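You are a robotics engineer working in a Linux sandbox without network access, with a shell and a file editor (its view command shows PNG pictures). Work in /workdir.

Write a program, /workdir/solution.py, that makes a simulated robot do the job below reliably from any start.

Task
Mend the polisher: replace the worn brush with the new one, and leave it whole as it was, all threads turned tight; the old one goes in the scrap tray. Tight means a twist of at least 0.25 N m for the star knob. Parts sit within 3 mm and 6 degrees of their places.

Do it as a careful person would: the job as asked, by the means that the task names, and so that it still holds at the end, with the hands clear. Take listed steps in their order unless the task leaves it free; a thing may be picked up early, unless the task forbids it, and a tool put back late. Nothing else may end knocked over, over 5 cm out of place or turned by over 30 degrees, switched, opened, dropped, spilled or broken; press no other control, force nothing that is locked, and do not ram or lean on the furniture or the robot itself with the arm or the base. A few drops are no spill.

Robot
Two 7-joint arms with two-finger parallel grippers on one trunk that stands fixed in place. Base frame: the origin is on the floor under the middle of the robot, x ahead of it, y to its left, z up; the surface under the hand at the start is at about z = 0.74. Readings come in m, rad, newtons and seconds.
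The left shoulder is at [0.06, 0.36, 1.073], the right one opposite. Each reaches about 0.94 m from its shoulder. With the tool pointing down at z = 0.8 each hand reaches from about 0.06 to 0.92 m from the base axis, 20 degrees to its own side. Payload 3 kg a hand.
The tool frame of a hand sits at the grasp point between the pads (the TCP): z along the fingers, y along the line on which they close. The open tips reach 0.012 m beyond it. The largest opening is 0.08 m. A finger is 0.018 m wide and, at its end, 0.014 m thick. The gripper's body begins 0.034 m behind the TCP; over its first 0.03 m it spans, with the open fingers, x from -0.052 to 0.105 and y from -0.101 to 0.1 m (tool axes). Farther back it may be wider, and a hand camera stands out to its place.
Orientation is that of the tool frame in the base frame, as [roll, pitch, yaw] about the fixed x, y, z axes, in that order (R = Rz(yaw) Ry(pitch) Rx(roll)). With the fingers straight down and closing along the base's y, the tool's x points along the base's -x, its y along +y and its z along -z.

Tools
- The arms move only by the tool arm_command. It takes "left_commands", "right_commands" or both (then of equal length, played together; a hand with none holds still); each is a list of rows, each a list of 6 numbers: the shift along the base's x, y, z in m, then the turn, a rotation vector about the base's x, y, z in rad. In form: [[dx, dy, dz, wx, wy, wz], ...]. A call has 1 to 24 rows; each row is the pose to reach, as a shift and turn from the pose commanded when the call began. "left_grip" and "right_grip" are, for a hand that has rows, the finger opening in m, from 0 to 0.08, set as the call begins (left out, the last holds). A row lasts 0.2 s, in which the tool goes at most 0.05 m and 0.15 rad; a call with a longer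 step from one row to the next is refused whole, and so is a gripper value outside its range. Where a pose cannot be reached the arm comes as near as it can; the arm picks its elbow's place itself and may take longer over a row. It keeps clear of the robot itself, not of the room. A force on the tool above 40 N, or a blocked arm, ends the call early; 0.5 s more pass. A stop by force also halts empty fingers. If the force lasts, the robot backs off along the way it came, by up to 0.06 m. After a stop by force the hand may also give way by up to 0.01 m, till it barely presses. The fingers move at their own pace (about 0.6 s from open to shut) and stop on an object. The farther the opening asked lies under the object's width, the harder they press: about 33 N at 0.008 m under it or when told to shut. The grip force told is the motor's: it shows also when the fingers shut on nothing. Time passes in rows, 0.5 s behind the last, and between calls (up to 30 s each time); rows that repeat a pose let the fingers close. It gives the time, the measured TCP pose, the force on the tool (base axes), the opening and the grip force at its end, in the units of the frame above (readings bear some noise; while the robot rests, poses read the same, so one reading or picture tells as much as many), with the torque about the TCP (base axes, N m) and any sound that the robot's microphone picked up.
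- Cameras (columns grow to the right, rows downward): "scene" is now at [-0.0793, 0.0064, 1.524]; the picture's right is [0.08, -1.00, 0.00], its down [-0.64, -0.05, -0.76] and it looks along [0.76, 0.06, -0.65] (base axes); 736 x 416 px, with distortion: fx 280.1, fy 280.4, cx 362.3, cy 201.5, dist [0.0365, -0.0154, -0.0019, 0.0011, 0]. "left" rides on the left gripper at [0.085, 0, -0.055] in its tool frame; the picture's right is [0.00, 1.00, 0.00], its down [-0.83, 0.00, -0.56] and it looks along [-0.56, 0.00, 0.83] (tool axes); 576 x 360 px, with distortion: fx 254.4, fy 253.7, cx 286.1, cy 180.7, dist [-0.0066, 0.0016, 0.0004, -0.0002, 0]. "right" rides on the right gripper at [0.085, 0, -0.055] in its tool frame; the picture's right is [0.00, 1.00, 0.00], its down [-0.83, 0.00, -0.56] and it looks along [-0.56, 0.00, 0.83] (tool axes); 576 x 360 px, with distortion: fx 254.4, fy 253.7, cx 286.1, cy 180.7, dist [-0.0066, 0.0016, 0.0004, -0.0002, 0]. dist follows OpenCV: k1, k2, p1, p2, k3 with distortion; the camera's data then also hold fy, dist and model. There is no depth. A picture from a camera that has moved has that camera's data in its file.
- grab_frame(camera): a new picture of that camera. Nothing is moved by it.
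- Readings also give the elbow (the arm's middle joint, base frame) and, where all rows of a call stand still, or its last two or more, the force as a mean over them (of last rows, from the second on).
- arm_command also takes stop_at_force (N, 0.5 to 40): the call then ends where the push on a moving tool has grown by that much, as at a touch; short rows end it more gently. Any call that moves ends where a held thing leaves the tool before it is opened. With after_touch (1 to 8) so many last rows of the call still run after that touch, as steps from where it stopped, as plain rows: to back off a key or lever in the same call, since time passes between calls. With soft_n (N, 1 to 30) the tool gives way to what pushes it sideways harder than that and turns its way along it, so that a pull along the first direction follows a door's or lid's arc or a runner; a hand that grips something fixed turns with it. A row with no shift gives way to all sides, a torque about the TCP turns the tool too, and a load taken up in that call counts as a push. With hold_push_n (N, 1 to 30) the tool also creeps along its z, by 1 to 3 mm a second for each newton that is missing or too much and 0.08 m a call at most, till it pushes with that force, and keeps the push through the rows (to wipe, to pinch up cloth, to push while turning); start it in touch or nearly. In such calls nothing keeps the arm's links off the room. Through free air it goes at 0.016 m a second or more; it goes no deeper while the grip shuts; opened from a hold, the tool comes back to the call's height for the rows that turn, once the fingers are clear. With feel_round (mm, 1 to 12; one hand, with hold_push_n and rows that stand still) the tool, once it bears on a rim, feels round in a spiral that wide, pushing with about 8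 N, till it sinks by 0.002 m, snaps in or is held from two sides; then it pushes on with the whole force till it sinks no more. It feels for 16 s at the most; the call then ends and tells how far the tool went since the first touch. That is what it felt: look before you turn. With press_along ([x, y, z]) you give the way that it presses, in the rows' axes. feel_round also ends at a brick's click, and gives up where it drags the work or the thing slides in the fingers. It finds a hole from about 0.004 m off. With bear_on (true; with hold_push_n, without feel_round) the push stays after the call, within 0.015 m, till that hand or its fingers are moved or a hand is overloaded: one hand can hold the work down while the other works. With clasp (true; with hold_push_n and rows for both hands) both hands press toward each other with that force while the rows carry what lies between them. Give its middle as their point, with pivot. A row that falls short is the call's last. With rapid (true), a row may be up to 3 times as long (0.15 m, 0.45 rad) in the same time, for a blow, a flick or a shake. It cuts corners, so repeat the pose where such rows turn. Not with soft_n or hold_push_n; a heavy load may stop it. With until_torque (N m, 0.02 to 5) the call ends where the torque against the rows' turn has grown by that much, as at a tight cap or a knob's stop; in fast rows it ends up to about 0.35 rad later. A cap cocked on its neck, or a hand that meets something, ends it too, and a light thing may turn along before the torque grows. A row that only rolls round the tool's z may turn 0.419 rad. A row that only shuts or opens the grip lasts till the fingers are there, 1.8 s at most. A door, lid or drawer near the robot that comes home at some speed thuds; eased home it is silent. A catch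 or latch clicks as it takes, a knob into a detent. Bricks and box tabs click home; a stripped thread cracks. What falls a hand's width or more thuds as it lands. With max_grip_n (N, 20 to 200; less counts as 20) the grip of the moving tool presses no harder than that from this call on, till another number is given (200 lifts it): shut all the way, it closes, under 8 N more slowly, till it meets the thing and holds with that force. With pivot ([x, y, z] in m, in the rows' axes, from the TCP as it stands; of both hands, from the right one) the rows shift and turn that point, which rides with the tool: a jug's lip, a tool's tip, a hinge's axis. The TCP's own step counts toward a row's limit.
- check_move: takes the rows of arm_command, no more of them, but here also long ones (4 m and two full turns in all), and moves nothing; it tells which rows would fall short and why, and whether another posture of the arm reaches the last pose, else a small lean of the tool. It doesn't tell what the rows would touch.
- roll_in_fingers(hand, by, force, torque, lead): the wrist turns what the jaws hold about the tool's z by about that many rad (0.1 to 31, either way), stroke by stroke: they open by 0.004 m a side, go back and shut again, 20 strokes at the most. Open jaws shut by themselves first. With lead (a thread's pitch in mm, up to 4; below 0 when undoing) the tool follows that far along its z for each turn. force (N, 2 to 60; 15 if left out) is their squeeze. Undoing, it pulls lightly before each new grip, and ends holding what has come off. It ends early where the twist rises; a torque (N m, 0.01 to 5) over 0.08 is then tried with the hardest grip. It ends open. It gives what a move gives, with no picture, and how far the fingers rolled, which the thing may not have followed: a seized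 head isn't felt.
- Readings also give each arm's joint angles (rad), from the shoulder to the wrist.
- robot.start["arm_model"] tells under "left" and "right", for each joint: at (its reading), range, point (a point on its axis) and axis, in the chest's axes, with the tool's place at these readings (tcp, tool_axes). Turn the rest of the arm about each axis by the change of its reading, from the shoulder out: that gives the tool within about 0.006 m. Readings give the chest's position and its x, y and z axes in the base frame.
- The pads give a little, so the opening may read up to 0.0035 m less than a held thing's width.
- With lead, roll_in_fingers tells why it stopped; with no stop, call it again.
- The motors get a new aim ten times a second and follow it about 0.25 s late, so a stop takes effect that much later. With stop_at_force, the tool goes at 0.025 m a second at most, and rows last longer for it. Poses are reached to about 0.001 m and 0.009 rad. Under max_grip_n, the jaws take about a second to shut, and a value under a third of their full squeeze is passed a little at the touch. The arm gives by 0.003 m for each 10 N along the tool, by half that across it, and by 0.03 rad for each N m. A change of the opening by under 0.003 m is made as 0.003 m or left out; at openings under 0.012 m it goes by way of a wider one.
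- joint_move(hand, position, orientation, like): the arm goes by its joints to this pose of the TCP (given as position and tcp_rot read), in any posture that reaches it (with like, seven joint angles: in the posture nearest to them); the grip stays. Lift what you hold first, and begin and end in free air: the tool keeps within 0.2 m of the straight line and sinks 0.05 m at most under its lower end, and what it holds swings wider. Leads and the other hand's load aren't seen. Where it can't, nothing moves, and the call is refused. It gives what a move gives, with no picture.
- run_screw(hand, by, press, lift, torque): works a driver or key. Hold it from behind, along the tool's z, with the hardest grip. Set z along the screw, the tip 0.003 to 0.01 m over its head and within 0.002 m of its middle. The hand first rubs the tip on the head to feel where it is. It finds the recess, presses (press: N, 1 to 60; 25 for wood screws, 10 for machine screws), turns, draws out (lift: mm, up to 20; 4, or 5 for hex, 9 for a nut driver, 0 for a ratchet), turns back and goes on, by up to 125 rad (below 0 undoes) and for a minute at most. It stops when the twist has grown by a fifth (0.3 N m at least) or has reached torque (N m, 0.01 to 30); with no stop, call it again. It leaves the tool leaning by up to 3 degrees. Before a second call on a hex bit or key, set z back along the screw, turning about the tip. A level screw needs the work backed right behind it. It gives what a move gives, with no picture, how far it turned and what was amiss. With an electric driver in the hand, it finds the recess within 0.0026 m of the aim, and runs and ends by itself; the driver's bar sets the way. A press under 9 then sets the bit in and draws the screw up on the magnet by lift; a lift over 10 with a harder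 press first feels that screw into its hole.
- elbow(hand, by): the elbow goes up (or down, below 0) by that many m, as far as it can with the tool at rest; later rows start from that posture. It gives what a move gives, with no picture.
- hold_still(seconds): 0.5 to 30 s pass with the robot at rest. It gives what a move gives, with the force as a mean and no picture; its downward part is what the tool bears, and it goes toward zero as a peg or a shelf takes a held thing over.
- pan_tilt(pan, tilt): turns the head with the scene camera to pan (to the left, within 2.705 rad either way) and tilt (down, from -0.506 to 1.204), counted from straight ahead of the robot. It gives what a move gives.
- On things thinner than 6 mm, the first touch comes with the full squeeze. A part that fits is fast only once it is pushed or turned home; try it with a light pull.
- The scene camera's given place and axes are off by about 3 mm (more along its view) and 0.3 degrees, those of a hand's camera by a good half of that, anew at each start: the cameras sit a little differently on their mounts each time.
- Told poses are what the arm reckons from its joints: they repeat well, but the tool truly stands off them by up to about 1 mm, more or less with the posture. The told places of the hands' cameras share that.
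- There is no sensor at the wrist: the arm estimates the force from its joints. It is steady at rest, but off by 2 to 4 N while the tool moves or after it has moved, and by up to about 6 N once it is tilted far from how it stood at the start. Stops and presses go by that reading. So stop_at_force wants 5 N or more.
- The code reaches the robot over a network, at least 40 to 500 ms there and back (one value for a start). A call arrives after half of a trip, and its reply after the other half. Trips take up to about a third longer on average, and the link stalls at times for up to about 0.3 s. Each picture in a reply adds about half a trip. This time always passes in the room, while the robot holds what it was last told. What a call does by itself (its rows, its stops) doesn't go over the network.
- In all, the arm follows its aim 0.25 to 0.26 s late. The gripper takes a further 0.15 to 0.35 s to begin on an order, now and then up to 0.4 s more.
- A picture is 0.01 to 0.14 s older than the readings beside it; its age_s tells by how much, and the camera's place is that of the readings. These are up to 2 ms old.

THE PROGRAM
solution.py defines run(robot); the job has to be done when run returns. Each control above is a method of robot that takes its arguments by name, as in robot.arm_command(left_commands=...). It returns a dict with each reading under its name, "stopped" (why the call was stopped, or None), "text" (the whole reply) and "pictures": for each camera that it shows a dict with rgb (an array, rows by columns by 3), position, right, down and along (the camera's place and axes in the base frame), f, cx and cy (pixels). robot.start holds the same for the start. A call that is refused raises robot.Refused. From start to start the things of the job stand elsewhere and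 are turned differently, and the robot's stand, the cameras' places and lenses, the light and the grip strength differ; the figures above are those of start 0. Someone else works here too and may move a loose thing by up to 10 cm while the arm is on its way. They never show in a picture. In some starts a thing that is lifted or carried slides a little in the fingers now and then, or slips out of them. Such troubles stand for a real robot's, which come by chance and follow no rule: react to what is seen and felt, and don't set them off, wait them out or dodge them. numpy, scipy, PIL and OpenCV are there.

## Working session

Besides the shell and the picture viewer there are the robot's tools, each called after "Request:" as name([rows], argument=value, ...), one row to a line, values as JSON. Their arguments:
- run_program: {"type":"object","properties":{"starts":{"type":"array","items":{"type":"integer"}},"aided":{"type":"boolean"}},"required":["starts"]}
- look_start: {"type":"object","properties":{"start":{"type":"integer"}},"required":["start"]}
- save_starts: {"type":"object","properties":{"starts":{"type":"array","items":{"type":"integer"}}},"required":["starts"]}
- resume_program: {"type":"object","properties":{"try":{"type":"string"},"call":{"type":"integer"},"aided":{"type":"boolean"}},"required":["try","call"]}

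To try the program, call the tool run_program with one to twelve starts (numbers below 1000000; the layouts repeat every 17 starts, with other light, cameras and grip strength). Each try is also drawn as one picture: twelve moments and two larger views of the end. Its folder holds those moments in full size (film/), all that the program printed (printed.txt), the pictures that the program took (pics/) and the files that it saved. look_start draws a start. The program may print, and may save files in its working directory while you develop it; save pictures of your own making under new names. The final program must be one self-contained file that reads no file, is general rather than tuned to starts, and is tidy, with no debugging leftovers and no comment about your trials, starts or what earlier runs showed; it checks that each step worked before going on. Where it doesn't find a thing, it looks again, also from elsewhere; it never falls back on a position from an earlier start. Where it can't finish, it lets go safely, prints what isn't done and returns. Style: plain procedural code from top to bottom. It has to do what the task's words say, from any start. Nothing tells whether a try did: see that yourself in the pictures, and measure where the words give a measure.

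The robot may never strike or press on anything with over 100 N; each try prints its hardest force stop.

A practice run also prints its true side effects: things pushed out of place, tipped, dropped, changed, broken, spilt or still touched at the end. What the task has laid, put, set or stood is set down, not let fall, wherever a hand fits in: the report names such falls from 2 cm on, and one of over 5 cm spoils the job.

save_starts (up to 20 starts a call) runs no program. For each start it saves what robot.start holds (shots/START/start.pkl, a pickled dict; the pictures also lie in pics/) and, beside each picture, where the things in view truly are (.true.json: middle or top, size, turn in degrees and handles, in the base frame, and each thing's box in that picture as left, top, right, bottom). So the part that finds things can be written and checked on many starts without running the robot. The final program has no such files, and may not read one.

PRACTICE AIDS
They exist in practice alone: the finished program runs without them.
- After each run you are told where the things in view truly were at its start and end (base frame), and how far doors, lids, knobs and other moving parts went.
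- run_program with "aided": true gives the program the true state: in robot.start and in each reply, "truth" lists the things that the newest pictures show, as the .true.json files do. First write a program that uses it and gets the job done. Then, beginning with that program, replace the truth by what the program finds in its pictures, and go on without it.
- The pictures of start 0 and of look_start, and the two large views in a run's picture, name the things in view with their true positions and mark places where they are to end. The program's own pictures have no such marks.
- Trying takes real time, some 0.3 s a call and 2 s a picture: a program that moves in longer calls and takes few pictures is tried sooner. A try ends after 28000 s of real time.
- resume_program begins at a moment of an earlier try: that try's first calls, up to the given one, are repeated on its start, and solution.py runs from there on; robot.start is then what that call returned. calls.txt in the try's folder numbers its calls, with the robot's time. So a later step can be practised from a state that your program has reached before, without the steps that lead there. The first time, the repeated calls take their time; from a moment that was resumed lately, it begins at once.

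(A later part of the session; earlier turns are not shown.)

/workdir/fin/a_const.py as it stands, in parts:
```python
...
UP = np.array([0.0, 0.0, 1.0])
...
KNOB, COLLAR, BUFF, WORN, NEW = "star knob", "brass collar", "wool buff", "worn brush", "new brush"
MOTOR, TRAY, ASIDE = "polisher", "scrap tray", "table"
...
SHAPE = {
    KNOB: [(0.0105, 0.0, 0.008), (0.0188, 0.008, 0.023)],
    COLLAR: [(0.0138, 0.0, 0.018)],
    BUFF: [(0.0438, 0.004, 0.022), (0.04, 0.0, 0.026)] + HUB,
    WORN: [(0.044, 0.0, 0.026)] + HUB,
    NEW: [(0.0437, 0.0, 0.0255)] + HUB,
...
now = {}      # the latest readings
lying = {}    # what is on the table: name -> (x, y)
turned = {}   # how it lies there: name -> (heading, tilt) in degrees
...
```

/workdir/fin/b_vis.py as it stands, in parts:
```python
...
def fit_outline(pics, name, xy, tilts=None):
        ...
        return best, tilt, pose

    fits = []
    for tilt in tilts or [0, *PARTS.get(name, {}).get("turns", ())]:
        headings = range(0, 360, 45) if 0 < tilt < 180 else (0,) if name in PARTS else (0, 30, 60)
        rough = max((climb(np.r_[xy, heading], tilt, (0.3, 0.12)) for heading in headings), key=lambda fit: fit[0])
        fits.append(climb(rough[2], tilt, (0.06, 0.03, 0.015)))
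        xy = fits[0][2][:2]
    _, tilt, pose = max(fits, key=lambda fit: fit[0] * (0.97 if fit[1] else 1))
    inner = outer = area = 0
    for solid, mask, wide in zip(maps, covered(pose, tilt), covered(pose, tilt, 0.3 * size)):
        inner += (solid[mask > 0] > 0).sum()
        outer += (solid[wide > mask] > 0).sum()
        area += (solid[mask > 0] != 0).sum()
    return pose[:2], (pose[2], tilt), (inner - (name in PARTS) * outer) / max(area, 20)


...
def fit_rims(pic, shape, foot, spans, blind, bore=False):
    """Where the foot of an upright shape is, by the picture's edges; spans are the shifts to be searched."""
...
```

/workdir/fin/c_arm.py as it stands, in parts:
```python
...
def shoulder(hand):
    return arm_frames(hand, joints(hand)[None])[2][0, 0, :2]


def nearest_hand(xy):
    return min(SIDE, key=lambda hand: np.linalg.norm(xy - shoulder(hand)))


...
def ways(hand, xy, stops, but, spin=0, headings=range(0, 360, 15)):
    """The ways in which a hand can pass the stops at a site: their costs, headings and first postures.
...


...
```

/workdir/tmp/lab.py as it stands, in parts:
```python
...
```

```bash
                        turn=attitude(heading[i], slant, site.get("spin", 0)))
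    return best


def over_spindle(name):
    """The TCP's height at which this part is well clear of the spindle."""
    return TIP + PARTS[name]["hold"] + 0.025


def over_table(name):
    """The TCP's height at which this part, however it is turned, is clear of the table."""
    return TABLE + 2 * PARTS[name]["radius"] + 0.012


def spindle_site(name):
    part, top = PARTS[name], over_spindle(name)
    stops = [(0.14 if part["slant"] else 0.0, top), (0.0, top), (0.0, part["seat"] + part["hold"])]
    return dict(xy=lying[MOTOR], stops=[(back, z, part["slant"]) for back, z in stops], but=MOTOR)


def table_site(name, xy, slant, picking=False):
    back = 0.14 if slant else 0.06
    stops = [(back, HIGH), (back, over_table(name) + 0.025) if picking else (0.0, HIGH),
             (0.0, TABLE + PARTS[name]["hold"]), (0.0, HIGH)]
    return dict(xy=xy, stops=[(back, z, slant) for back, z in stops], but=name)


def free_spot(xy):
    """A bare place before the polisher that is handy for the hand nearest to xy."""
    free, things = room["free"], posts(bodies())
    gap = (np.linalg.norm(free[:, None] - things[:, :2], axis=2) - things[:, 2]).min(1)
    reach = np.linalg.norm(free - shoulder(nearest_hand(xy)), axis=1)
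    cost = (np.linalg.norm(free - lying[MOTOR], axis=1) + 3 * np.maximum(abs(reach - 0.575) - 0.075, 0)
            + 10 * np.maximum(0.11 - gap, 0) + 3 * np.maximum(free[:, 0] - lying[MOTOR][0] + 0.05, 0))
    return free[cost.argmin()]


def tray_spot():
    """The tray's middle, or a little nearer where it is at the end of the arm's reach."""
    outward = lying[TRAY] - shoulder(nearest_hand(lying[TRAY]))
    reach = np.linalg.norm(outward)
    return lying[TRAY] - np.clip(reach - 0.86, 0, 0.014) * outward / reach


# ---------------------------------------------------------------- moves

def checked(hand, reply):
    """Tells whether a move ended at the touch that was asked for; any other stop is a failure."""
    note(reply)
    if hand in held and (now[hand + "_opening"] < 0.01 or "left the tool" in (reply["stopped"] or "")):
        lose(held.pop(hand)[0], "slipped from the fingers")
    if reply["stopped"] and "as was asked" not in reply["stopped"]:
        raise Failed(reply["stopped"])
    return bool(reply["stopped"])


def glide(robot, hand, position, turn=None, step=0.04, **options):
    """A straight move. Tells whether it ended at a touch."""
    start, was = tool_pose(hand)
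    twist = np.zeros(3) if turn is None else Rotation.from_matrix(turn @ was.T).as_rotvec()
    count = int(np.clip(np.ceil(max(np.linalg.norm(position - start) / step, np.linalg.norm(twist) / 0.13)), 1, 23))
    rows = [(np.r_[position - start, twist] * (i + 1) / count).tolist() for i in range(count)]
    touched = checked(hand, robot.arm_command(**{hand + "_commands": rows + rows[-1:]}, **options))
    if not touched and np.linalg.norm(tool_pose(hand)[0] - position) > 0.006:
        raise Failed(f"the {hand} hand fell short")
    return touched


def to_height(robot, hand, z, **options):
    return glide(robot, hand, at(tool_pose(hand)[0], z), **options)


def set_grip(robot, hand, opening):
    checked(hand, robot.arm_command(**{hand + "_commands": [[0.0] * 6], hand + "_grip": opening}))


def roll(robot, hand, angle, advance=0.0, **options):
    """Turns the tool about its own z, and moves it along that."""
    count = int(abs(angle) / 0.41) + 1
    axis = tool_pose(hand)[1][:, 2]
    rows = [(np.r_[advance * axis, angle * axis] * (i + 1) / count).tolist() for i in range(count)]
    checked(hand, robot.arm_command(**{hand + "_commands": rows}, **options))


def room_to_roll(hand, way):
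    """How far the wrist can still turn about the tool's z, forward (1) or back (-1)."""
    return max(WRIST[1] - joints(hand)[6] if way * SIDE[hand] < 0 else joints(hand)[6] - WRIST[0], 0.0)


def swing(robot, hand, position, turn, q):
    """A move by the joints into the posture q, arching over whatever stands in the way."""
    part = PARTS[held[hand][0]] if hand in held else dict(hold=0.01, radius=0.0)
    start = joints(hand)
    for arch in (0.0, 0.15, 0.3, 0.45, 0.6):
        middle = (start + q) / 2 - arch * np.eye(7)[1]
        path = np.vstack([np.linspace(start, middle, 25), np.linspace(middle, q, 25)])
        gaps = clearance(hand, path, reach=np.hypot(part["hold"], part["radius"]))
        if (gaps > np.minimum(np.linspace(gaps[0], gaps[-1], 50), 0.035) - 0.006).all():
            break
    else:
        raise Failed(f"there is no clear way for the {hand} hand")
    tcp, axes, _, _ = arm_frames(hand, middle[None])
    for point, tool, posture in [(tcp[0], axes[0], middle)] * (arch > 0) + [(position, turn, q)]:
        checked(hand, robot.joint_move(hand=hand, position=point.tolist(), like=posture.tolist(),
                                       orientation=Rotation.from_matrix(tool).as_euler("xyz").tolist()))


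def rest(robot, hand):
    """Takes a hand back, clear of the work and out of the scene camera's view."""
    position, turn = np.array([0.42, 0.42 * SIDE[hand], 1.17]), attitude(180)
    if np.linalg.norm(tool_pose(hand)[0] - position) > 0.02:
        q, _ = solve_joints(hand, position, turn, np.array([[0, -0.4, 0, 2.3, 0, 1.2, 0.0]]))
        swing(robot, hand, position, turn, q[0])


def go(robot, way):
    """Brings a hand to the beginning of a planned way, with the other one at rest. Gives the hand."""
    if way is None:
        raise Failed("no hand can reach the place")
    hand = way["hand"]
    rest(robot, "left" if hand == "right" else "right")
    swing(robot, hand, way["position"], way["turn"], way["q"])
    return hand
EOF
cat > fin/d_job.py <<'EOF'


# ---------------------------------------------------------------- finding

def search(robot, name):
    """Looks for a thing all over the table: with the scene camera, then with each hand's from two places."""
    for camera, inward in (("scene", False), ("left", False), ("right", False), ("left", True), ("right", True)):
        for hand in SIDE:
            rest(robot, hand)
        if inward:
            glide(robot, camera, np.array([0.55, 0.15 * SIDE[camera], 1.17]))
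        if find(look(robot, camera), name):
            return
    raise Failed(f"the {name} is nowhere to be seen")


def see(robot, hand, name):
    """Measures a thing with a hand's camera; where it is far from its known place, the way there is void."""
    was, pic = lying[name], look(robot, hand)
    if not find(pic, name):
        lose(name, "is not where it was")
    if name == MOTOR:
        lying[MOTOR] = fit_rims(pic, stacked(), at(lying[MOTOR], TABLE), 0.01 * np.eye(3)[:2], pic["blind"])[:2]
    if np.linalg.norm(lying[name] - was) > 0.025:
        raise Failed(f"the {name} lies elsewhere than expected")
    return pic


def see_on_spindle(robot, hand, name):
    if not on_spindle(see(robot, hand, MOTOR), name):
        lose(name, "is not on the spindle")


def locate(robot, name):
    """Finds a lost thing again; a part that got away may have come to rest on the spindle."""
    if name in PARTS and name not in lying:
        stack.setdefault(name, PARTS[name]["seat"])
        hand = go(robot, plan(SIDE, spindle_site(name)))
        if on_spindle(look(robot, hand), name):
            return
        del stack[name]
    search(robot, name)


def survey(robot):
    """Finds the things of the job and maps the table."""
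    stack.update({name: PARTS[name]["seat"] for name in (WORN, BUFF, COLLAR)}, **{KNOB: HOME})
    for name in (MOTOR, TRAY, NEW):
        search(robot, name)
    for hand in SIDE:
        rest(robot, hand)
    map_room(look(robot, "scene"))


def calibrate(robot, hand):
    """Finds how far a hand's camera is off its told place, from views of the stack at several rolls."""
    way = plan([hand], spindle_site(KNOB)) or plan([hand], spindle_site(BUFF))
    if way is None:
        return
    go(robot, way)
    see(robot, hand, MOTOR)
    glide(robot, hand, at(lying[MOTOR], way["position"][2] + 0.025), way["turn"])
    rolls = np.linspace(-min(room_to_roll(hand, -1), 1.3), min(room_to_roll(hand, 1), 1.3), 4)
    rows, feet = [np.c_[np.zeros((3, 2)), 0.1 * np.eye(3)]], [np.zeros(3)]
    for angle in np.diff(rolls, prepend=0):
        roll(robot, hand, angle)
        pic = look(robot, hand)
        feet.append(fit_rims(pic, stacked(), at(lying[MOTOR], TABLE), 0.007 * np.eye(3), pic["blind"]) - TABLE * UP)
        rows.append(np.c_[np.eye(3)[:, :2], -tool_pose(hand)[1]])
    solution = np.linalg.lstsq(np.vstack(rows), np.concatenate(feet), rcond=None)[0]
    lying[MOTOR], mounts[hand] = solution[:2], solution[2:]
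    roll(robot, hand, -rolls[-1])


# ---------------------------------------------------------------- taking and laying

def reach_down(robot, hand, position, turn):
    """Lowers the open fingers round a part."""
    glide(robot, hand, at(position, tool_pose(hand)[0][2]), turn, **{hand + "_grip": OPEN})
    if glide(robot, hand, position, turn, step=0.01, stop_at_force=12):
        raise Failed(f"the {hand} hand met something on its way down")


def grasp(robot, hand, name, leeway=0.005):
    set_grip(robot, hand, 0.0)
    if now[hand + "_opening"] < 0.012 or abs(now[hand + "_opening"] - PARTS[name]["width"]) > leeway:
        lose(name, "is not between the fingers")


def take(hand, name):
    """Notes that a part now rides in a hand."""
    lying.pop(name, None)
    stack.pop(name, None)
    held[hand] = name, tool_pose(hand)[1].T @ (-PARTS[name]["hold"] * UP)


def lay(robot, hand):
    """Lowers the held part till the ground bears it, lets go and draws back."""
    name = held[hand][0]
    to_height(robot, hand, over_table(name))
    for _ in range(4):
        height = tool_pose(hand)[0][2]
        to_height(robot, hand, max(height - 0.069, TABLE + 0.005), step=0.003, stop_at_force=6)
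        if tool_pose(hand)[0][2] > height - 0.003:
            break
    tcp, axes = tool_pose(hand)
    del held[hand]
    lying[name], turned[name] = tcp[:2], (0, 0)
    set_grip(robot, hand, OPEN)
    glide(robot, hand, tcp - 0.05 * axes[:, 2], step=0.012)
    to_height(robot, hand, HIGH)


def set_down(robot, hand, goal, slant):
    """Carries the held part to a free place or to the tray, sets it down and looks at it."""
    name = held[hand][0]
    xy = tray_spot() if goal == TRAY else free_spot(tool_pose(hand)[0][:2])
    way = plan([hand], table_site(name, xy, slant))
    go(robot, way)
    if goal == TRAY:
        see(robot, hand, TRAY)
        xy = tray_spot()
    glide(robot, hand, at(xy, HIGH), way["turn"])
    lay(robot, hand)
    see(robot, hand, name)


def inspect(robot, name, way):
    """Tells, by two close views, whether a part on the table is upright, and notes where and how it lies."""
    hand = go(robot, way)
    stand_off = way["position"][:2] - lying[name]
    see(robot, hand, name)
    pics = []
    for shift in (stand_off, 0.0):
        glide(robot, hand, at(lying[name] + shift, over_table(name) + 0.025), way["turn"], **{hand + "_grip": 0.08})
        pics.append(see(robot, hand, name))
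    lying[name], turned[name], _ = fit_outline(pics, name, lying[name])
    if name == KNOB and turned[name][1] != 90:
        tilt = 180 if bore_up(pics[0], lying[name]) else 0
        lying[name], turned[name], _ = fit_outline(pics, name, lying[name], [tilt])
    return turned[name][1] == 0


def turn_over(robot, name):
    """Turns a fallen part toward upright: where it lies if there is room, else at a free place."""
    heading, tilt = turned[name]
    spot, low = free_spot(lying[name]), over_table(name)
    for in_place, (spin, first, last, shift, height) in itertools.product((True, False), PARTS[name]["turns"][tilt]):
        xy = lying[name] + shift * ahead(heading)
        stops = [(0.0, HIGH, first), (0.0, TABLE + height, first)]
        laying = [(0.0, low, (first + last) / 2), (0.0, TABLE + height, last), (0.0, HIGH, last)]
        here = dict(xy=xy, stops=stops + laying * in_place, but=name, spin=spin)
        there = dict(xy=spot, stops=[(0.0, HIGH, last), laying[1]], but=name, spin=spin)
        if shift:
            here["headings"] = [heading]
        way = None if in_place and first == last else plan(SIDE, here, None if in_place else there)
        if way:
            break
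    hand = go(robot, way)
    glide(robot, hand, at(xy, low + 0.03), way["turn"], **{hand + "_grip": OPEN})
    glide(robot, hand, at(xy, TABLE + height), step=0.005, stop_at_force=8)
    grasp(robot, hand, name, leeway=0.02)
    take(hand, name)
    to_height(robot, hand, low if in_place else HIGH, step=0.02)
    if in_place:
        glide(robot, hand, at(xy, low), attitude(way["heading"], last, spin))
    else:
        go(robot, plan([hand], there))
    lay(robot, hand)


def pick(robot, name, then):
    """Takes a part from the table, upright and in a grip that suits the next site. Gives the hand."""
    part = PARTS[name]
    for _ in range(5):
        for slant, onward in ((part["slant"], then), (part["slant"], None), (WHEEL["slant"], None)):
            way = plan(SIDE, table_site(name, lying[name], slant, picking=True), onward)
            if way:
                break
        upright, hand = inspect(robot, name, way), way["hand"]
        if upright:
            reach_down(robot, hand, at(lying[name], TABLE + part["hold"]), way["turn"])
            grasp(robot, hand, name)
            take(hand, name)
        to_height(robot, hand, HIGH)
        if not upright:
            turn_over(robot, name)
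        elif onward:
            return hand
        else:
            set_down(robot, hand, ASIDE, slant)
    raise Failed(f"the {name} does not come to stand upright within reach")


# ---------------------------------------------------------------- the spindle

def straddle(robot, name, then=None):
    """Puts a hand's open fingers round the top part on the spindle. Gives the hand."""
    way = plan(SIDE, spindle_site(name), then)
    hand = go(robot, way)
    see_on_spindle(robot, hand, name)
    reach_down(robot, hand, at(lying[MOTOR], stack[name] + PARTS[name]["hold"]), way["turn"])
    return hand


def stroke(robot, hand, way, most=np.inf):
    """Takes a new grip on the knob and turns it as far as the wrist goes: 1 tightens, -1 undoes."""
    set_grip(robot, hand, OPEN)
    roll(robot, hand, -way * room_to_roll(hand, -way))
    grasp(robot, hand, KNOB)
    angle = way * min(room_to_roll(hand, way), most)
    advance = max(angle * LEAD, stack[KNOB] - PARTS[KNOB]["seat"])
    roll(robot, hand, angle, advance, **({"until_torque": 0.6} if way > 0 else {}))
    stack[KNOB] -= advance


def comes_off(robot, hand):
    """Tries the gripped knob with a light pull."""
    tcp = tool_pose(hand)[0]
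    if glide(robot, hand, tcp + 0.008 * UP, step=0.004, stop_at_force=8):
        glide(robot, hand, tcp)
        return False
    take(hand, KNOB)
    return True


def take_off(robot, name, then):
    """Lifts the top part off the spindle; the knob is unscrewed first. Gives the hand."""
    hand = straddle(robot, name, then)
    if name == KNOB:
        for _ in range(16):
            stroke(robot, hand, -1)
            if stack[KNOB] > PARTS[KNOB]["seat"] - 0.0004 and comes_off(robot, hand):
                break
        else:
            raise Failed("the star knob does not come off its thread")
    else:
        grasp(robot, hand, name)
        take(hand, name)
    to_height(robot, hand, over_spindle(name), step=0.012)
    return hand


def hang(pic, hand):
    """Where the held part's foot is, counted from the TCP; the part may have slid down in the fingers."""
    (name, foot), (tcp, axes) = held[hand], tool_pose(hand)
    spans = [0.009 * UP, 0.0015 * axes[:, 1]] + [0.003 * np.cross(UP, axes[:, 1])] * (PARTS[name]["slant"] > 0)
    return fit_rims(pic, SHAPE[name], tcp + axes @ foot - 0.006 * UP, np.array(spans), pic["fingers"], name != KNOB) - tcp


def put_on(robot, hand):
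    """Threads the held part on the spindle, feeling round for the tip if need be, and lowers it to its seat."""
    name = held[hand][0]
    way = plan([hand], spindle_site(name))
    go(robot, way)
    foot = hang(see(robot, hand, MOTOR), hand)
    on_tip = at(lying[MOTOR], TIP) - foot
    glide(robot, hand, at(on_tip, max(way["position"][2], on_tip[2] + 0.015)), way["turn"])
    for miss in [np.zeros(2), *0.0018 * ahead(np.arange(0, 360, 60)), *0.0032 * ahead(np.arange(30, 360, 60))]:
        glide(robot, hand, on_tip + at(miss, 0.012), way["turn"])
        glide(robot, hand, on_tip + at(miss, -0.012), step=0.003, stop_at_force=8)
        if tool_pose(hand)[0][2] < on_tip[2] - (0.0015 if name == KNOB else 0.006):
            break
        to_height(robot, hand, on_tip[2] + 0.012)
    else:
        raise Failed(f"the {name} does not go on the spindle")
    seated = PARTS[name]["seat"] - foot[2]
    for force in () if name == KNOB else (10, 16):
        to_height(robot, hand, seated - 0.006, step=0.005, stop_at_force=force)
        if tool_pose(hand)[0][2] < seated + 0.003:
            break
    if tool_pose(hand)[0][2] > seated + 0.014:
        raise Failed(f"the {name} sticks on the spindle")
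    del held[hand]
    stack[name] = PARTS[name]["seat"]
    set_grip(robot, hand, OPEN)
    to_height(robot, hand, over_spindle(name), step=0.02)
    see_on_spindle(robot, hand, name)


def tighten(robot):
    """Screws the knob down: most of the way in long strokes, then by feel till it takes the twist."""
    hand = straddle(robot, KNOB)
    for count in itertools.count(1):
        way_left = (stack[KNOB] - HOME) / LEAD - 7
        if way_left < 0.5:
            break
        stroke(robot, hand, 1, way_left)
        if count == 2 and comes_off(robot, hand):
            raise Failed("the star knob has not taken its thread")
    for _ in range(3):
        reply = note(robot.roll_in_fingers(hand=hand, by=15, lead=2000 * np.pi * LEAD, torque=TWIST))
        stack[KNOB] = max(stack[KNOB] - reply["fingers rolled"] * LEAD, HOME)
        if reply["stopped"]:
            break
    if "torque asked" not in (reply["stopped"] or "") or stack[KNOB] > HOME + 0.0012:
        raise Failed("the star knob does not pull tight on the collar")
    stack[KNOB] = HOME
    to_height(robot, hand, over_spindle(KNOB), step=0.02)
    see_on_spindle(robot, hand, KNOB)


# ---------------------------------------------------------------- the job

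def arrived(name, goal):
    if goal == MOTOR:
        return name in stack
    if goal == TRAY and name in lying:
        return np.abs(at(lying[name] - lying[TRAY], 0) @ tilted(*turned[TRAY])).max() < 0.032
    return name in lying


def move(robot, name, goal):
    """Brings a part from wherever it is to its goal."""
    if not arrived(name, goal):
        slant = PARTS[name]["slant"]
        then = (spindle_site(name) if goal == MOTOR else
                table_site(name, tray_spot() if goal == TRAY else free_spot(lying[MOTOR]), slant))
        hand = take_off(robot, name, then) if name in stack else pick(robot, name, then)
        if goal == MOTOR:
            put_on(robot, hand)
        else:
            set_down(robot, hand, goal, slant)
    if not arrived(name, goal):
        raise Failed(f"the {name} has missed the {goal}")
    if (name, goal) == (KNOB, MOTOR):
        tighten(robot)


def let_go(robot):
    """Leaves both hands open and raised; what one of them holds is set down on the table."""
    for hand in SIDE:
        if hand not in held and now[hand + "_opening"] < OPEN - 0.004:
            set_grip(robot, hand, OPEN)
        if tool_pose(hand)[0][2] < over_spindle(KNOB) - 0.002:
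            to_height(robot, hand, over_spindle(BUFF), step=0.02)
        if hand in held:
            set_down(robot, hand, ASIDE, PARTS[held[hand][0]]["slant"])


def insist(robot, tries, step, *details):
    """Does a step; after a failure it frees the hands, finds what was lost and begins the step anew."""
    for attempt in range(tries):
        try:
            if attempt:
                let_go(robot)
            for name in sorted(lost):
                locate(robot, name)
                lost.remove(name)
            return step(robot, *details)
        except (Failed, robot.Refused) as trouble:
            print(f"Trouble: {trouble}.")
    raise Failed(f"gave up after {tries} tries")


def withdraw(robot):
    lost.clear()
    let_go(robot)
    for hand in SIDE:
        rest(robot, hand)


def run(robot):
    note(robot.start)
    undone = list(STEPS)
    try:
        insist(robot, 2, survey)
        for hand in sorted(SIDE, key=lambda side: SIDE[side] * lying[MOTOR][1]):
            insist(robot, 4, calibrate, hand)
        while undone:
            insist(robot, 10, move, *undone[0])
            del undone[0]
        print("Done: the new brush is on, the knob is tight and the worn brush lies in the scrap tray.")
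    except Failed as trouble:
        print(f"Not done ({trouble}): " + ", ".join(f"{name} to the {goal}" for name, goal in undone) + ".")
    try:
        lost.clear()
        insist(robot, 3, withdraw)
    except Failed as trouble:
        print(f"Not done ({trouble}): taking the hands clear.")
EOF
cat > dev/dbg2.py <<'EOF'


# ================================================================ development logging
import pickle, traceback, functools
_n = [0]; _depth = [0]
ALIAS = {MOTOR: 'upright shoe polisher', TRAY: 'shine scrap'}
def log(*a):
    with open('log.txt', 'a') as f: print('%6.1f' % now.get('t', 0), ' ' * _depth[0], *a, file=f)
def truth(name):
    for t in now.get('truth', []):
        if t['name'] == ALIAS.get(name, name): return t
def txy(name):
    t = truth(name)
    return None if t is None else np.array(t.get('centre', t.get('top'))[:2])
def mm(v): return np.round(np.asarray(v) * 1000, 1).tolist()
def look(robot, camera):
    raw = note(robot.grab_frame(camera=camera))['pictures'][camera]
    _n[0] += 1; tag = '%03d_%s_%s' % (_n[0], camera, '-'.join(f.name for f in traceback.extract_stack()[:-1] if f.name not in ('w', 'run', 'insist', '<module>', 'move') and f.name in globals())[-28:])
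    pickle.dump({'pic': raw, 'now': dict(now), 'state': (lying, turned, stack, held, mounts, room)}, open(tag + '.pkl', 'wb'))
    cv2.imwrite(tag + '.png', raw['rgb'][:, :, ::-1]); log('look', tag)
    return prepared(raw, camera)
def _wrap(name, after=None, before=True):
    f = globals()[name]
    def w(*a, **k):
        if before: log(name, [x for x in a[1:] if isinstance(x, (str, int))])
        _depth[0] += 1
        try: r = f(*a, **k)
        except Exception as e:
            if not getattr(e, 'seen', 0): log('!!', name, repr(e)[:300]); e.seen = 1
            raise
        finally: _depth[0] -= 1
        if after: after(r, *a, **k)
        return r
    globals()[name] = w
def _err(name):
    t = txy(name)
    return '%s at %s %s err %s true tilt %s' % (name, np.round(lying[name], 4).tolist(), np.round(turned[name]).tolist(), None if t is None else mm(lying[name] - t), truth(name) and truth(name).get('tilt')) if name in lying else name + ' not lying'
def _pose(hand): return '%s F %s op %s' % (now[hand + '_position'], now[hand + '_force'], now[hand + '_opening'])
for _f in ('move', 'take_off', 'put_on', 'pick', 'set_down', 'turn_over', 'tighten', 'locate', 'let_go', 'withdraw', 'survey'): _wrap(_f)
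_wrap('search', lambda r, robot, name: log(_err(name)))
_wrap('see', lambda r, robot, hand, name: log(_err(name)), False)
_wrap('inspect', lambda r, robot, name, way: log('two views:', _err(name)), False)
_wrap('calibrate', lambda r, robot, hand: log('mount', mm(mounts.get(hand, 0)), _err(MOTOR)))
_wrap('fit_outline', lambda r, pics, name, *a: log('outline', name, np.round(r[0], 3).tolist(), np.round(r[1]).tolist(), round(r[2], 2)) if r[2] < 0.8 else 0, False)
_wrap('hang', lambda r, pic, hand: log('hang', mm(r + PARTS[held[hand][0]]['hold'] * UP), 'true', truth(held[hand][0]) and mm(np.array(truth(held[hand][0])['centre']) - now[hand + '_position'] + (PARTS[held[hand][0]]['hold'] - PARTS[held[hand][0]]['height'] / 2) * UP)), False)
_wrap('go', lambda r, robot, way: log('went', r, way['heading'], np.round(way['q'], 1).tolist()), False)
_wrap('glide', lambda r, robot, hand, p, *a, **k: log('guard', k['stop_at_force'], 'touch' if r else 'free', _pose(hand), 'aim', np.round(p, 4).tolist()) if 'stop_at_force' in k else 0, False)
_wrap('grasp', lambda r, robot, hand, *a, **k: log('grasped', _pose(hand)), False)
_wrap('swing', None, False); _wrap('checked', None, False)
_note = note
def note(reply):
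    if 'fingers rolled' in reply: log('rolled', reply['fingers rolled'], reply['stopped'])
    for line in reply['text'].split('\n'):
        if 'sound' in line or 'heard' in line or 'out of reach' in line: log('text:', line[:160])
    return _note(reply)
_run = run
def run(robot):
    try: _run(robot)
    except Exception as e: log(traceback.format_exc()); print('CRASH', repr(e)[:200])
EOF
cat > mk.sh <<'EOF'
#!/bin/sh
cd /workdir; cat fin/a_const.py fin/b_vis.py fin/c_arm.py fin/d_job.py > fin/all.txt
if [ "$1" = final ]; then cp fin/all.txt solution.py; else cat fin/all.txt dev/dbg2.py $1 > solution.py; fi
python3 -c "import ast;ast.parse(open('/workdir/solution.py').read())" && wc -l solution.py && awk 'length>120{print FILENAME": "FNR": too long"}' fin/*.py
EOF
chmod +x mk.sh; ./mk.sh
cat > tmp/lab.py <<'EOF'
import pickle,glob,sys,time
exec(''.join(open('/workdir/fin/'+f).read() for f in ('a_const.py','b_vis.py','c_arm.py','d_job.py')))
np.set_printoptions(precision=4,suppress=True,linewidth=170)
ARM=pickle.load(open('/workdir/shots/0/start.pkl','rb'))['arm_model']
def load(f):
    d=pickle.load(open(f,'rb')); now.clear(); now['arm_model']=ARM; now.update(d['now']); cam=f.split('/')[-1].split('_')[1]
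    T={t['name']:t for t in now.get('truth',[])}
    for x in (lying,turned,stack,held,mounts,room): x.clear()
    if 'state' in d:
        for x,v in zip((lying,turned,stack,held,mounts,room),d['state']): x.update(v)
        return prepared(d['pic'],cam),cam,T
    if 'upright shoe polisher' in T:
        t=T['upright shoe polisher']; lying[MOTOR]=np.array(t['centre'][:2]); turned[MOTOR]=(t['yaw'],0)
    if 'shine scrap' in T: t=T['shine scrap']; lying[TRAY]=np.array(t['top'][:2]); turned[TRAY]=(t['yaw'],0)
    for n in (WORN,NEW,BUFF,COLLAR,KNOB):
        if n in T:
            c=np.array(T[n]['centre']); foot=c-UP*PARTS[n]['height']/2
            if cam in SIDE and now[cam+'_grasp_force']>10 and now[cam+'_opening']>0.02 and np.linalg.norm(c-tool_pose(cam)[0])<0.03:
                held[cam]=(n,tool_pose(cam)[1].T@(foot-tool_pose(cam)[0]))
            elif c[2]<0.8: lying[n]=c[:2]; turned[n]=(0,0)
            elif abs(foot[2]-PARTS[n]['seat'])<0.012: stack[n]=foot[2]
    return prepared(d['pic'],cam),cam,T
def draw(img,pic,clouds,col):
    m=silhouette(pic,clouds); cs=cv2.findContours(m,cv2.RETR_LIST,cv2.CHAIN_APPROX_NONE)[0]; cv2.drawContours(img,cs,-1,col,1)
EOF
cat > tmp/t10.py <<'EOF'
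exec(open('/workdir/tmp/lab.py').read())
assert np.allclose(attitude(33,48,20),Rotation.from_euler("xyz",[180,-48,33],degrees=True).as_matrix()@tilted(20,0))
ims=[]
for f in sorted(glob.glob('/workdir/runs/00[89]*/*_scene_[sm]*.pkl'))+sorted(glob.glob('/workdir/runs/01[01]*/*_scene_survey.pkl'))[-5:]:
    pic,cam,T=load(f); true=dict(lying); lying.clear(); s=''; t0=time.time()
    if 'mid' in f: room.update(keep)
    for n in (MOTOR,TRAY,NEW,BUFF,COLLAR,KNOB,WORN):
        if n in true: s+=' | %s %s'%(n[-4:],(np.round((lying[n]-true[n])*1000).astype(int),int(turned[n][1])) if find(pic,n) else 'NONE')
    if 'survey' in f and '011' not in f:
        map_room(pic); keep=dict(room); s+=' posts %d free %d'%(len(room['posts']),len(room['free']))
        for h in SIDE:
            w=plan([h],spindle_site(KNOB)); s+=' %s:%s'%(h,'vert' if w else 'slant' if plan([h],spindle_site(BUFF)) else 'NO')
        w=plan(SIDE,spindle_site(WORN),table_site(WORN,tray_spot(),48)); s+=' worn:%s'%(w and w['hand'])
        w=plan(SIDE,table_site(NEW,lying[NEW],48,True),spindle_site(NEW)); s+=' new:%s'%(w and w['hand'])
        img=pic['rgb'][:,:,::-1].copy()
        for p in room['posts']: cv2.line(img,*[tuple(np.int32(project(pic,at(p[:2],z))).tolist()) for z in (TABLE,p[3])],(0,0,255),1)
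        for p in project(pic,at(room['free'],TABLE)): cv2.circle(img,tuple(np.int32(p).tolist()),1,(255,255,0))
        ims.append(img[60:380,100:640])
    print(f.split('/')[-2][4:],f.split('_')[-1][:-4],s.replace('array',''),'%.1fs'%(time.time()-t0))
cv2.imwrite('/workdir/tmp/a.png',np.vstack([np.hstack(ims[i:i+3]) for i in range(0,9,3)]))
EOF
python3 tmp/t10.py
```

```text
1037 solution.py
fin/d_job.py: 248: too long
start1 survey  | sher (([10,  6]), 0) | tray (([2, 5]), 0) | rush (([0, 6]), 0) posts 187 free 1232 left:vert right:vert worn:right new:left 4.1s
start12 survey  | sher (([19,  6]), 0) | tray (([6, 0]), 0) | rush (([4, 2]), 0) posts 195 free 1303 left:vert right:slant worn:right new:left 4.1s
start13 survey  | sher (([12,  3]), 0) | tray (([0, 3]), 0) | rush (([-4,  1]), 0) posts 162 free 1261 left:vert right:vert worn:right new:left 3.7s
start2 survey  | sher (([ 3, -3]), 0) | tray (([-1, -2]), 0) | rush (([-3, -4]), 0) posts 174 free 1170 left:vert right:vert worn:right new:left 3.8s
start3 survey  | sher (([10, -3]), 0) | tray (([-14,  -1]), 0) | rush (([-5, -6]), 0) posts 197 free 1154 left:vert right:slant worn:right new:left 4.1s
start5 survey  | sher (([10,  3]), 0) | tray (([-2,  6]), 0) | rush (([-2,  5]), 0) posts 190 free 1184 left:slant right:vert worn:right new:right 4.3s
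start6 survey  | sher (([18,  8]), 0) | tray (([9, 0]), 0) | rush (([-18,  -2]), 180) posts 142 free 1349 left:vert right:slant worn:right new:left 3.4s
start7 survey  | sher (([22, -2]), 0) | tray (([ 3, -4]), 0) | rush (([ 4, -2]), 0) posts 161 free 1220 left:slant right:slant worn:right new:left 4.0s
start104 survey  | sher (([13,  1]), 0) | tray (([2, 1]), 0) | rush (([0, 0]), 0) posts 169 free 1174 left:vert right:vert worn:right new:left 4.1s
start104 mid  | sher (([7, 0]), 0) | tray (([2, 1]), 0) | rush (([2, 0]), 0) | buff (([ 1, -2]), 0) | llar (([4, 1]), 0) | knob (([-1,  1]), 90) | rush (([-18,   0]), 146) 1.1s
start105 survey  | sher (([17,  3]), 0) | tray (([-4,  3]), 0) | rush (([-1,  0]), 0) posts 201 free 1207 left:vert right:slant worn:right new:left 4.4s
start108 survey  | sher (([13,  2]), 0) | tray (([-3, -4]), 0) | rush (([-2, -2]), 0) posts 147 free 1336 left:vert right:slant worn:right new:left 3.7s
start108 mid  | sher (([7, 0]), 0) | tray (([-3, -4]), 0) | rush (([-3, -1]), 0) | buff (([-3, -1]), 0) | llar (([ 0, -1]), 0) | knob (([-2, -2]), 90) | rush (([-21,  -5]), 146) 1.1s
start109 survey  | sher (([23,  4]), 0) | tray (([6, 1]), 0) | rush (([7, 3]), 0) posts 155 free 1236 left:slant right:slant worn:right new:left 4.0s
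start114 survey  | sher (([23,  2]), 0) | tray (([ 8, -6]), 0) | rush (([ 9, -5]), 0) posts 197 free 1326 left:vert right:slant worn:right new:left 4.5s
start114 mid  | sher (([22,  0]), 0) | tray (([11, -5]), 0) | rush (([ 9, -4]), 0) | buff (([ 6, -3]), 0) | llar (([9, 0]), 0) | knob (([5, 0]), 90) | rush (([-7, -3]), 146) 1.1s
start117 survey  | sher (([14, -3]), 0) | tray (([ 5, -1]), 0) | rush (([-21,  -3]), 180) posts 174 free 1183 left:slant right:vert worn:right new:right 4.3s
start120 survey  | sher (([20, -2]), 0) | tray (([ 4, -4]), 0) | rush (([6, 1]), 0) posts 170 free 1257 left:vert right:vert worn:right new:left 4.2s
start121 survey  | sher (([16, -3]), 0) | tray (([4, 0]), 0) | rush (([ 3, -3]), 0) posts 172 free 1173 left:vert right:vert worn:right new:left 4.3s
start123 survey  | sher (([18, -2]), 0) | tray (([ 2, -4]), 0) | rush (([ 2, -2]), 0) posts 171 free 1221 left:vert right:vert worn:right new:left 4.0s
start124 survey  | sher (([30,  1]), 0) | tray (([17,  2]), 0) | rush (([15,  4]), 0) posts 189 free 1230 left:slant right:vert worn:right new:right 4.4s
start0 survey  | sher (([22,  4]), 0) | tray (([14,  1]), 0) | rush (([-12,  -4]), 180) | buff (([7, 2]), 0) | llar (([11,  2]), 0) | knob (([9, 1]), 90) | rush (([22,  2]), 0) 1.4s
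```

View /workdir/tmp/a.png

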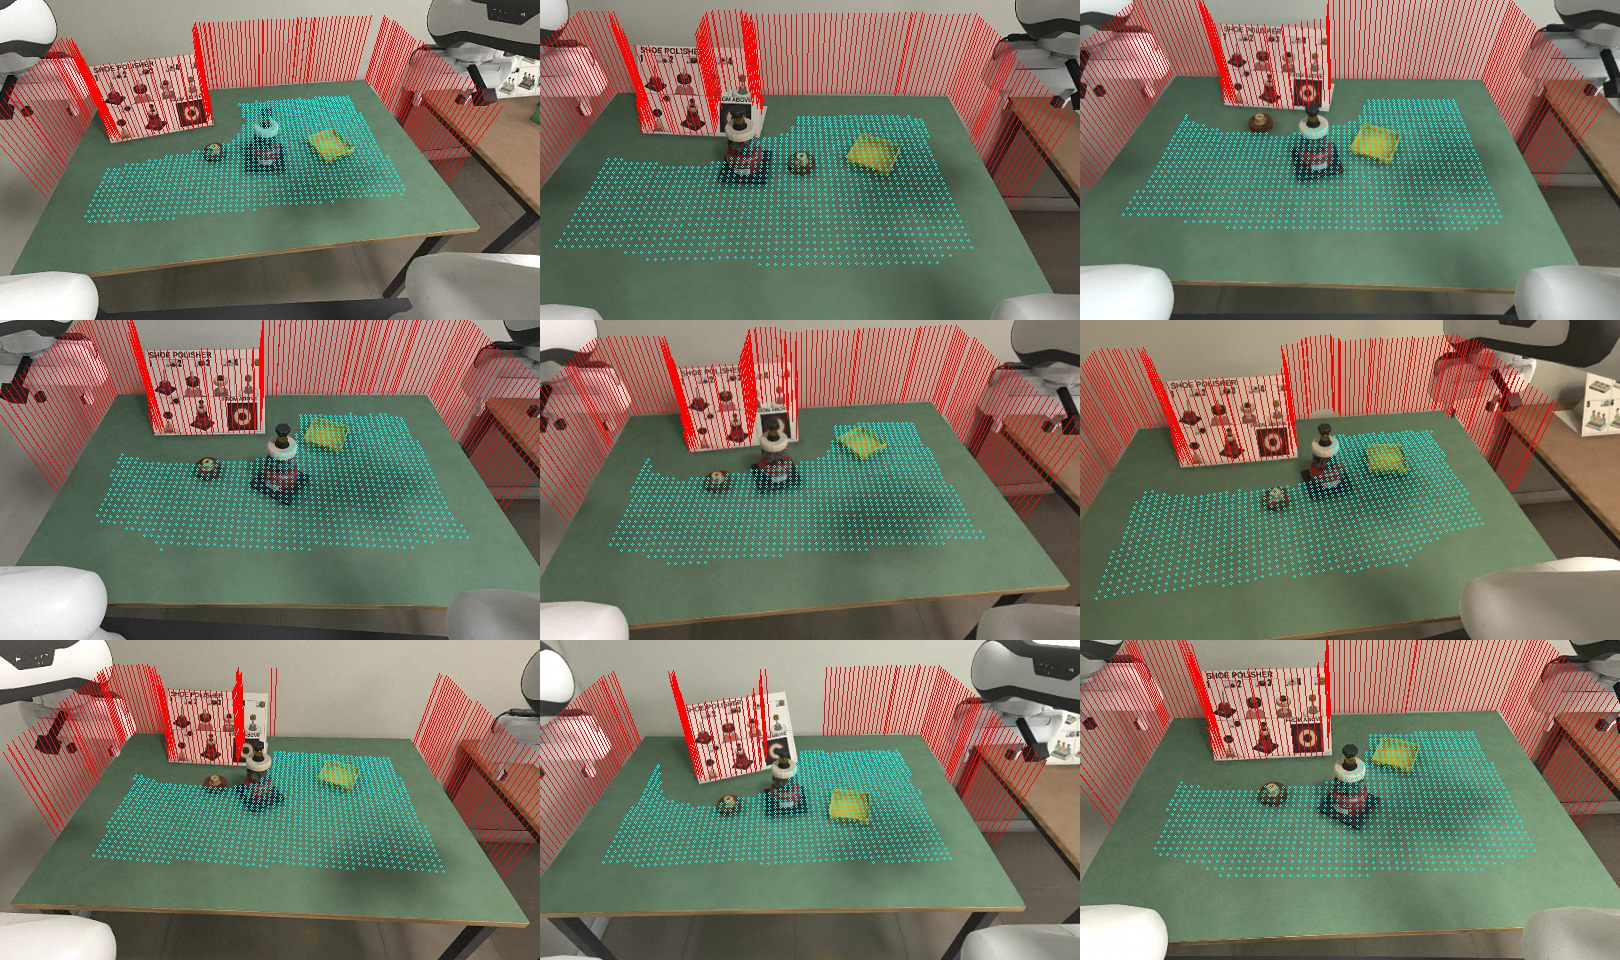

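```bash
cd /workdir && python3 - <<'EOF'
s=open('fin/b_vis.py').read()
s=s.replace("    _, tilt, pose = max(fits, key=lambda fit: fit[0] * (0.97 if fit[1] else 1))\n","    doubt = 0.97 if len(pics) > 1 else 0.8\n    _, tilt, pose = max(fits, key=lambda fit: fit[0] * (doubt if fit[1] else 1))\n")
open('fin/b_vis.py','w').write(s)
s=open('fin/d_job.py').read()
s=s.replace("was) > 0.025:","was) > 0.03:")
s=s.replace('''    return fit_rims(pic, SHAPE[name], tcp + axes @ foot - 0.006 * UP, np.array(spans), pic["fingers"], name != KNOB) - tcp
''','''    guess = tcp + axes @ foot - 0.006 * UP
    return fit_rims(pic, SHAPE[name], guess, np.array(spans), pic["fingers"], bore=name != KNOB) - tcp
''')
open('fin/d_job.py','w').write(s)
EOF
cat > tmp/t11.py <<'EOF'
exec(open('/workdir/tmp/lab.py').read())
import json
for k in range(17):
    d=pickle.load(open(f'/workdir/shots/{k}/start.pkl','rb')); now.update(d); T={}
    for c in ('scene','left','right'):
        j=json.load(open(f'/workdir/shots/{k}/pics/000_{c}.true.json'))
        for t in (j if isinstance(j,list) else j['things']): T[t['name']]=t
    lying.clear(); lying[MOTOR]=np.array(T['upright shoe polisher']['centre'][:2]); turned[MOTOR]=(0,0)
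    h=nearest_hand(lying[MOTOR]); s=''
    for n in (KNOB,COLLAR):
        c,hd,q=ways(h,**spindle_site(n)); s+=' %s n%d cost %.2f q4 %.2f'%(n[-4:],len(c),c.min(initial=9),q[c.argmin(),3] if len(c) else 0)
    print(k,lying[MOTOR],h,'r %.3f'%np.linalg.norm(lying[MOTOR]-shoulder(h)),s)
EOF
python3 tmp/t11.py
```

```text
0 [ 0.716 -0.001] right r 0.748  knob n467 cost 0.01 q4 1.18 llar n467 cost 0.01 q4 1.18
1 [ 0.669 -0.052] right r 0.683  knob n464 cost 0.00 q4 1.58 llar n463 cost 0.00 q4 1.59
2 [ 0.595 -0.016] right r 0.636  knob n461 cost 0.00 q4 1.80 llar n460 cost 0.00 q4 1.81
3 [0.718 0.093] left r 0.710  knob n466 cost 0.00 q4 1.43 llar n466 cost 0.00 q4 1.44
4 [0.74  0.002] left r 0.769  knob n464 cost 0.02 q4 0.99 llar n464 cost 0.02 q4 1.00
5 [ 0.71  -0.161] right r 0.680  knob n465 cost 0.00 q4 1.60 llar n465 cost 0.00 q4 1.60
6 [0.791 0.119] left r 0.770  knob n463 cost 0.00 q4 0.98 llar n464 cost 0.00 q4 0.99
7 [0.765 0.002] left r 0.790  knob n459 cost 0.84 q4 0.65 llar n459 cost 0.76 q4 0.67
8 [ 0.714 -0.037] right r 0.729  knob n465 cost 0.00 q4 1.31 llar n465 cost 0.00 q4 1.32
9 [ 0.679 -0.032] right r 0.701  knob n469 cost 0.00 q4 1.49 llar n467 cost 0.00 q4 1.49
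10 [ 0.676 -0.038] right r 0.695  knob n465 cost 0.00 q4 1.52 llar n465 cost 0.00 q4 1.52
11 [0.62  0.013] left r 0.659  knob n464 cost 0.00 q4 1.70 llar n463 cost 0.00 q4 1.70
12 [0.691 0.164] left r 0.661  knob n464 cost 0.00 q4 1.69 llar n463 cost 0.00 q4 1.70
13 [0.621 0.088] left r 0.623  knob n463 cost 0.00 q4 1.86 llar n461 cost 0.00 q4 1.86
14 [ 0.738 -0.112] right r 0.722  knob n464 cost 0.00 q4 1.36 llar n464 cost 0.00 q4 1.36
15 [ 0.774 -0.163] right r 0.741  knob n464 cost 0.00 q4 1.23 llar n464 cost 0.00 q4 1.24
16 [ 0.717 -0.187] right r 0.679  knob n466 cost 0.00 q4 1.60 llar n466 cost 0.00 q4 1.60
```

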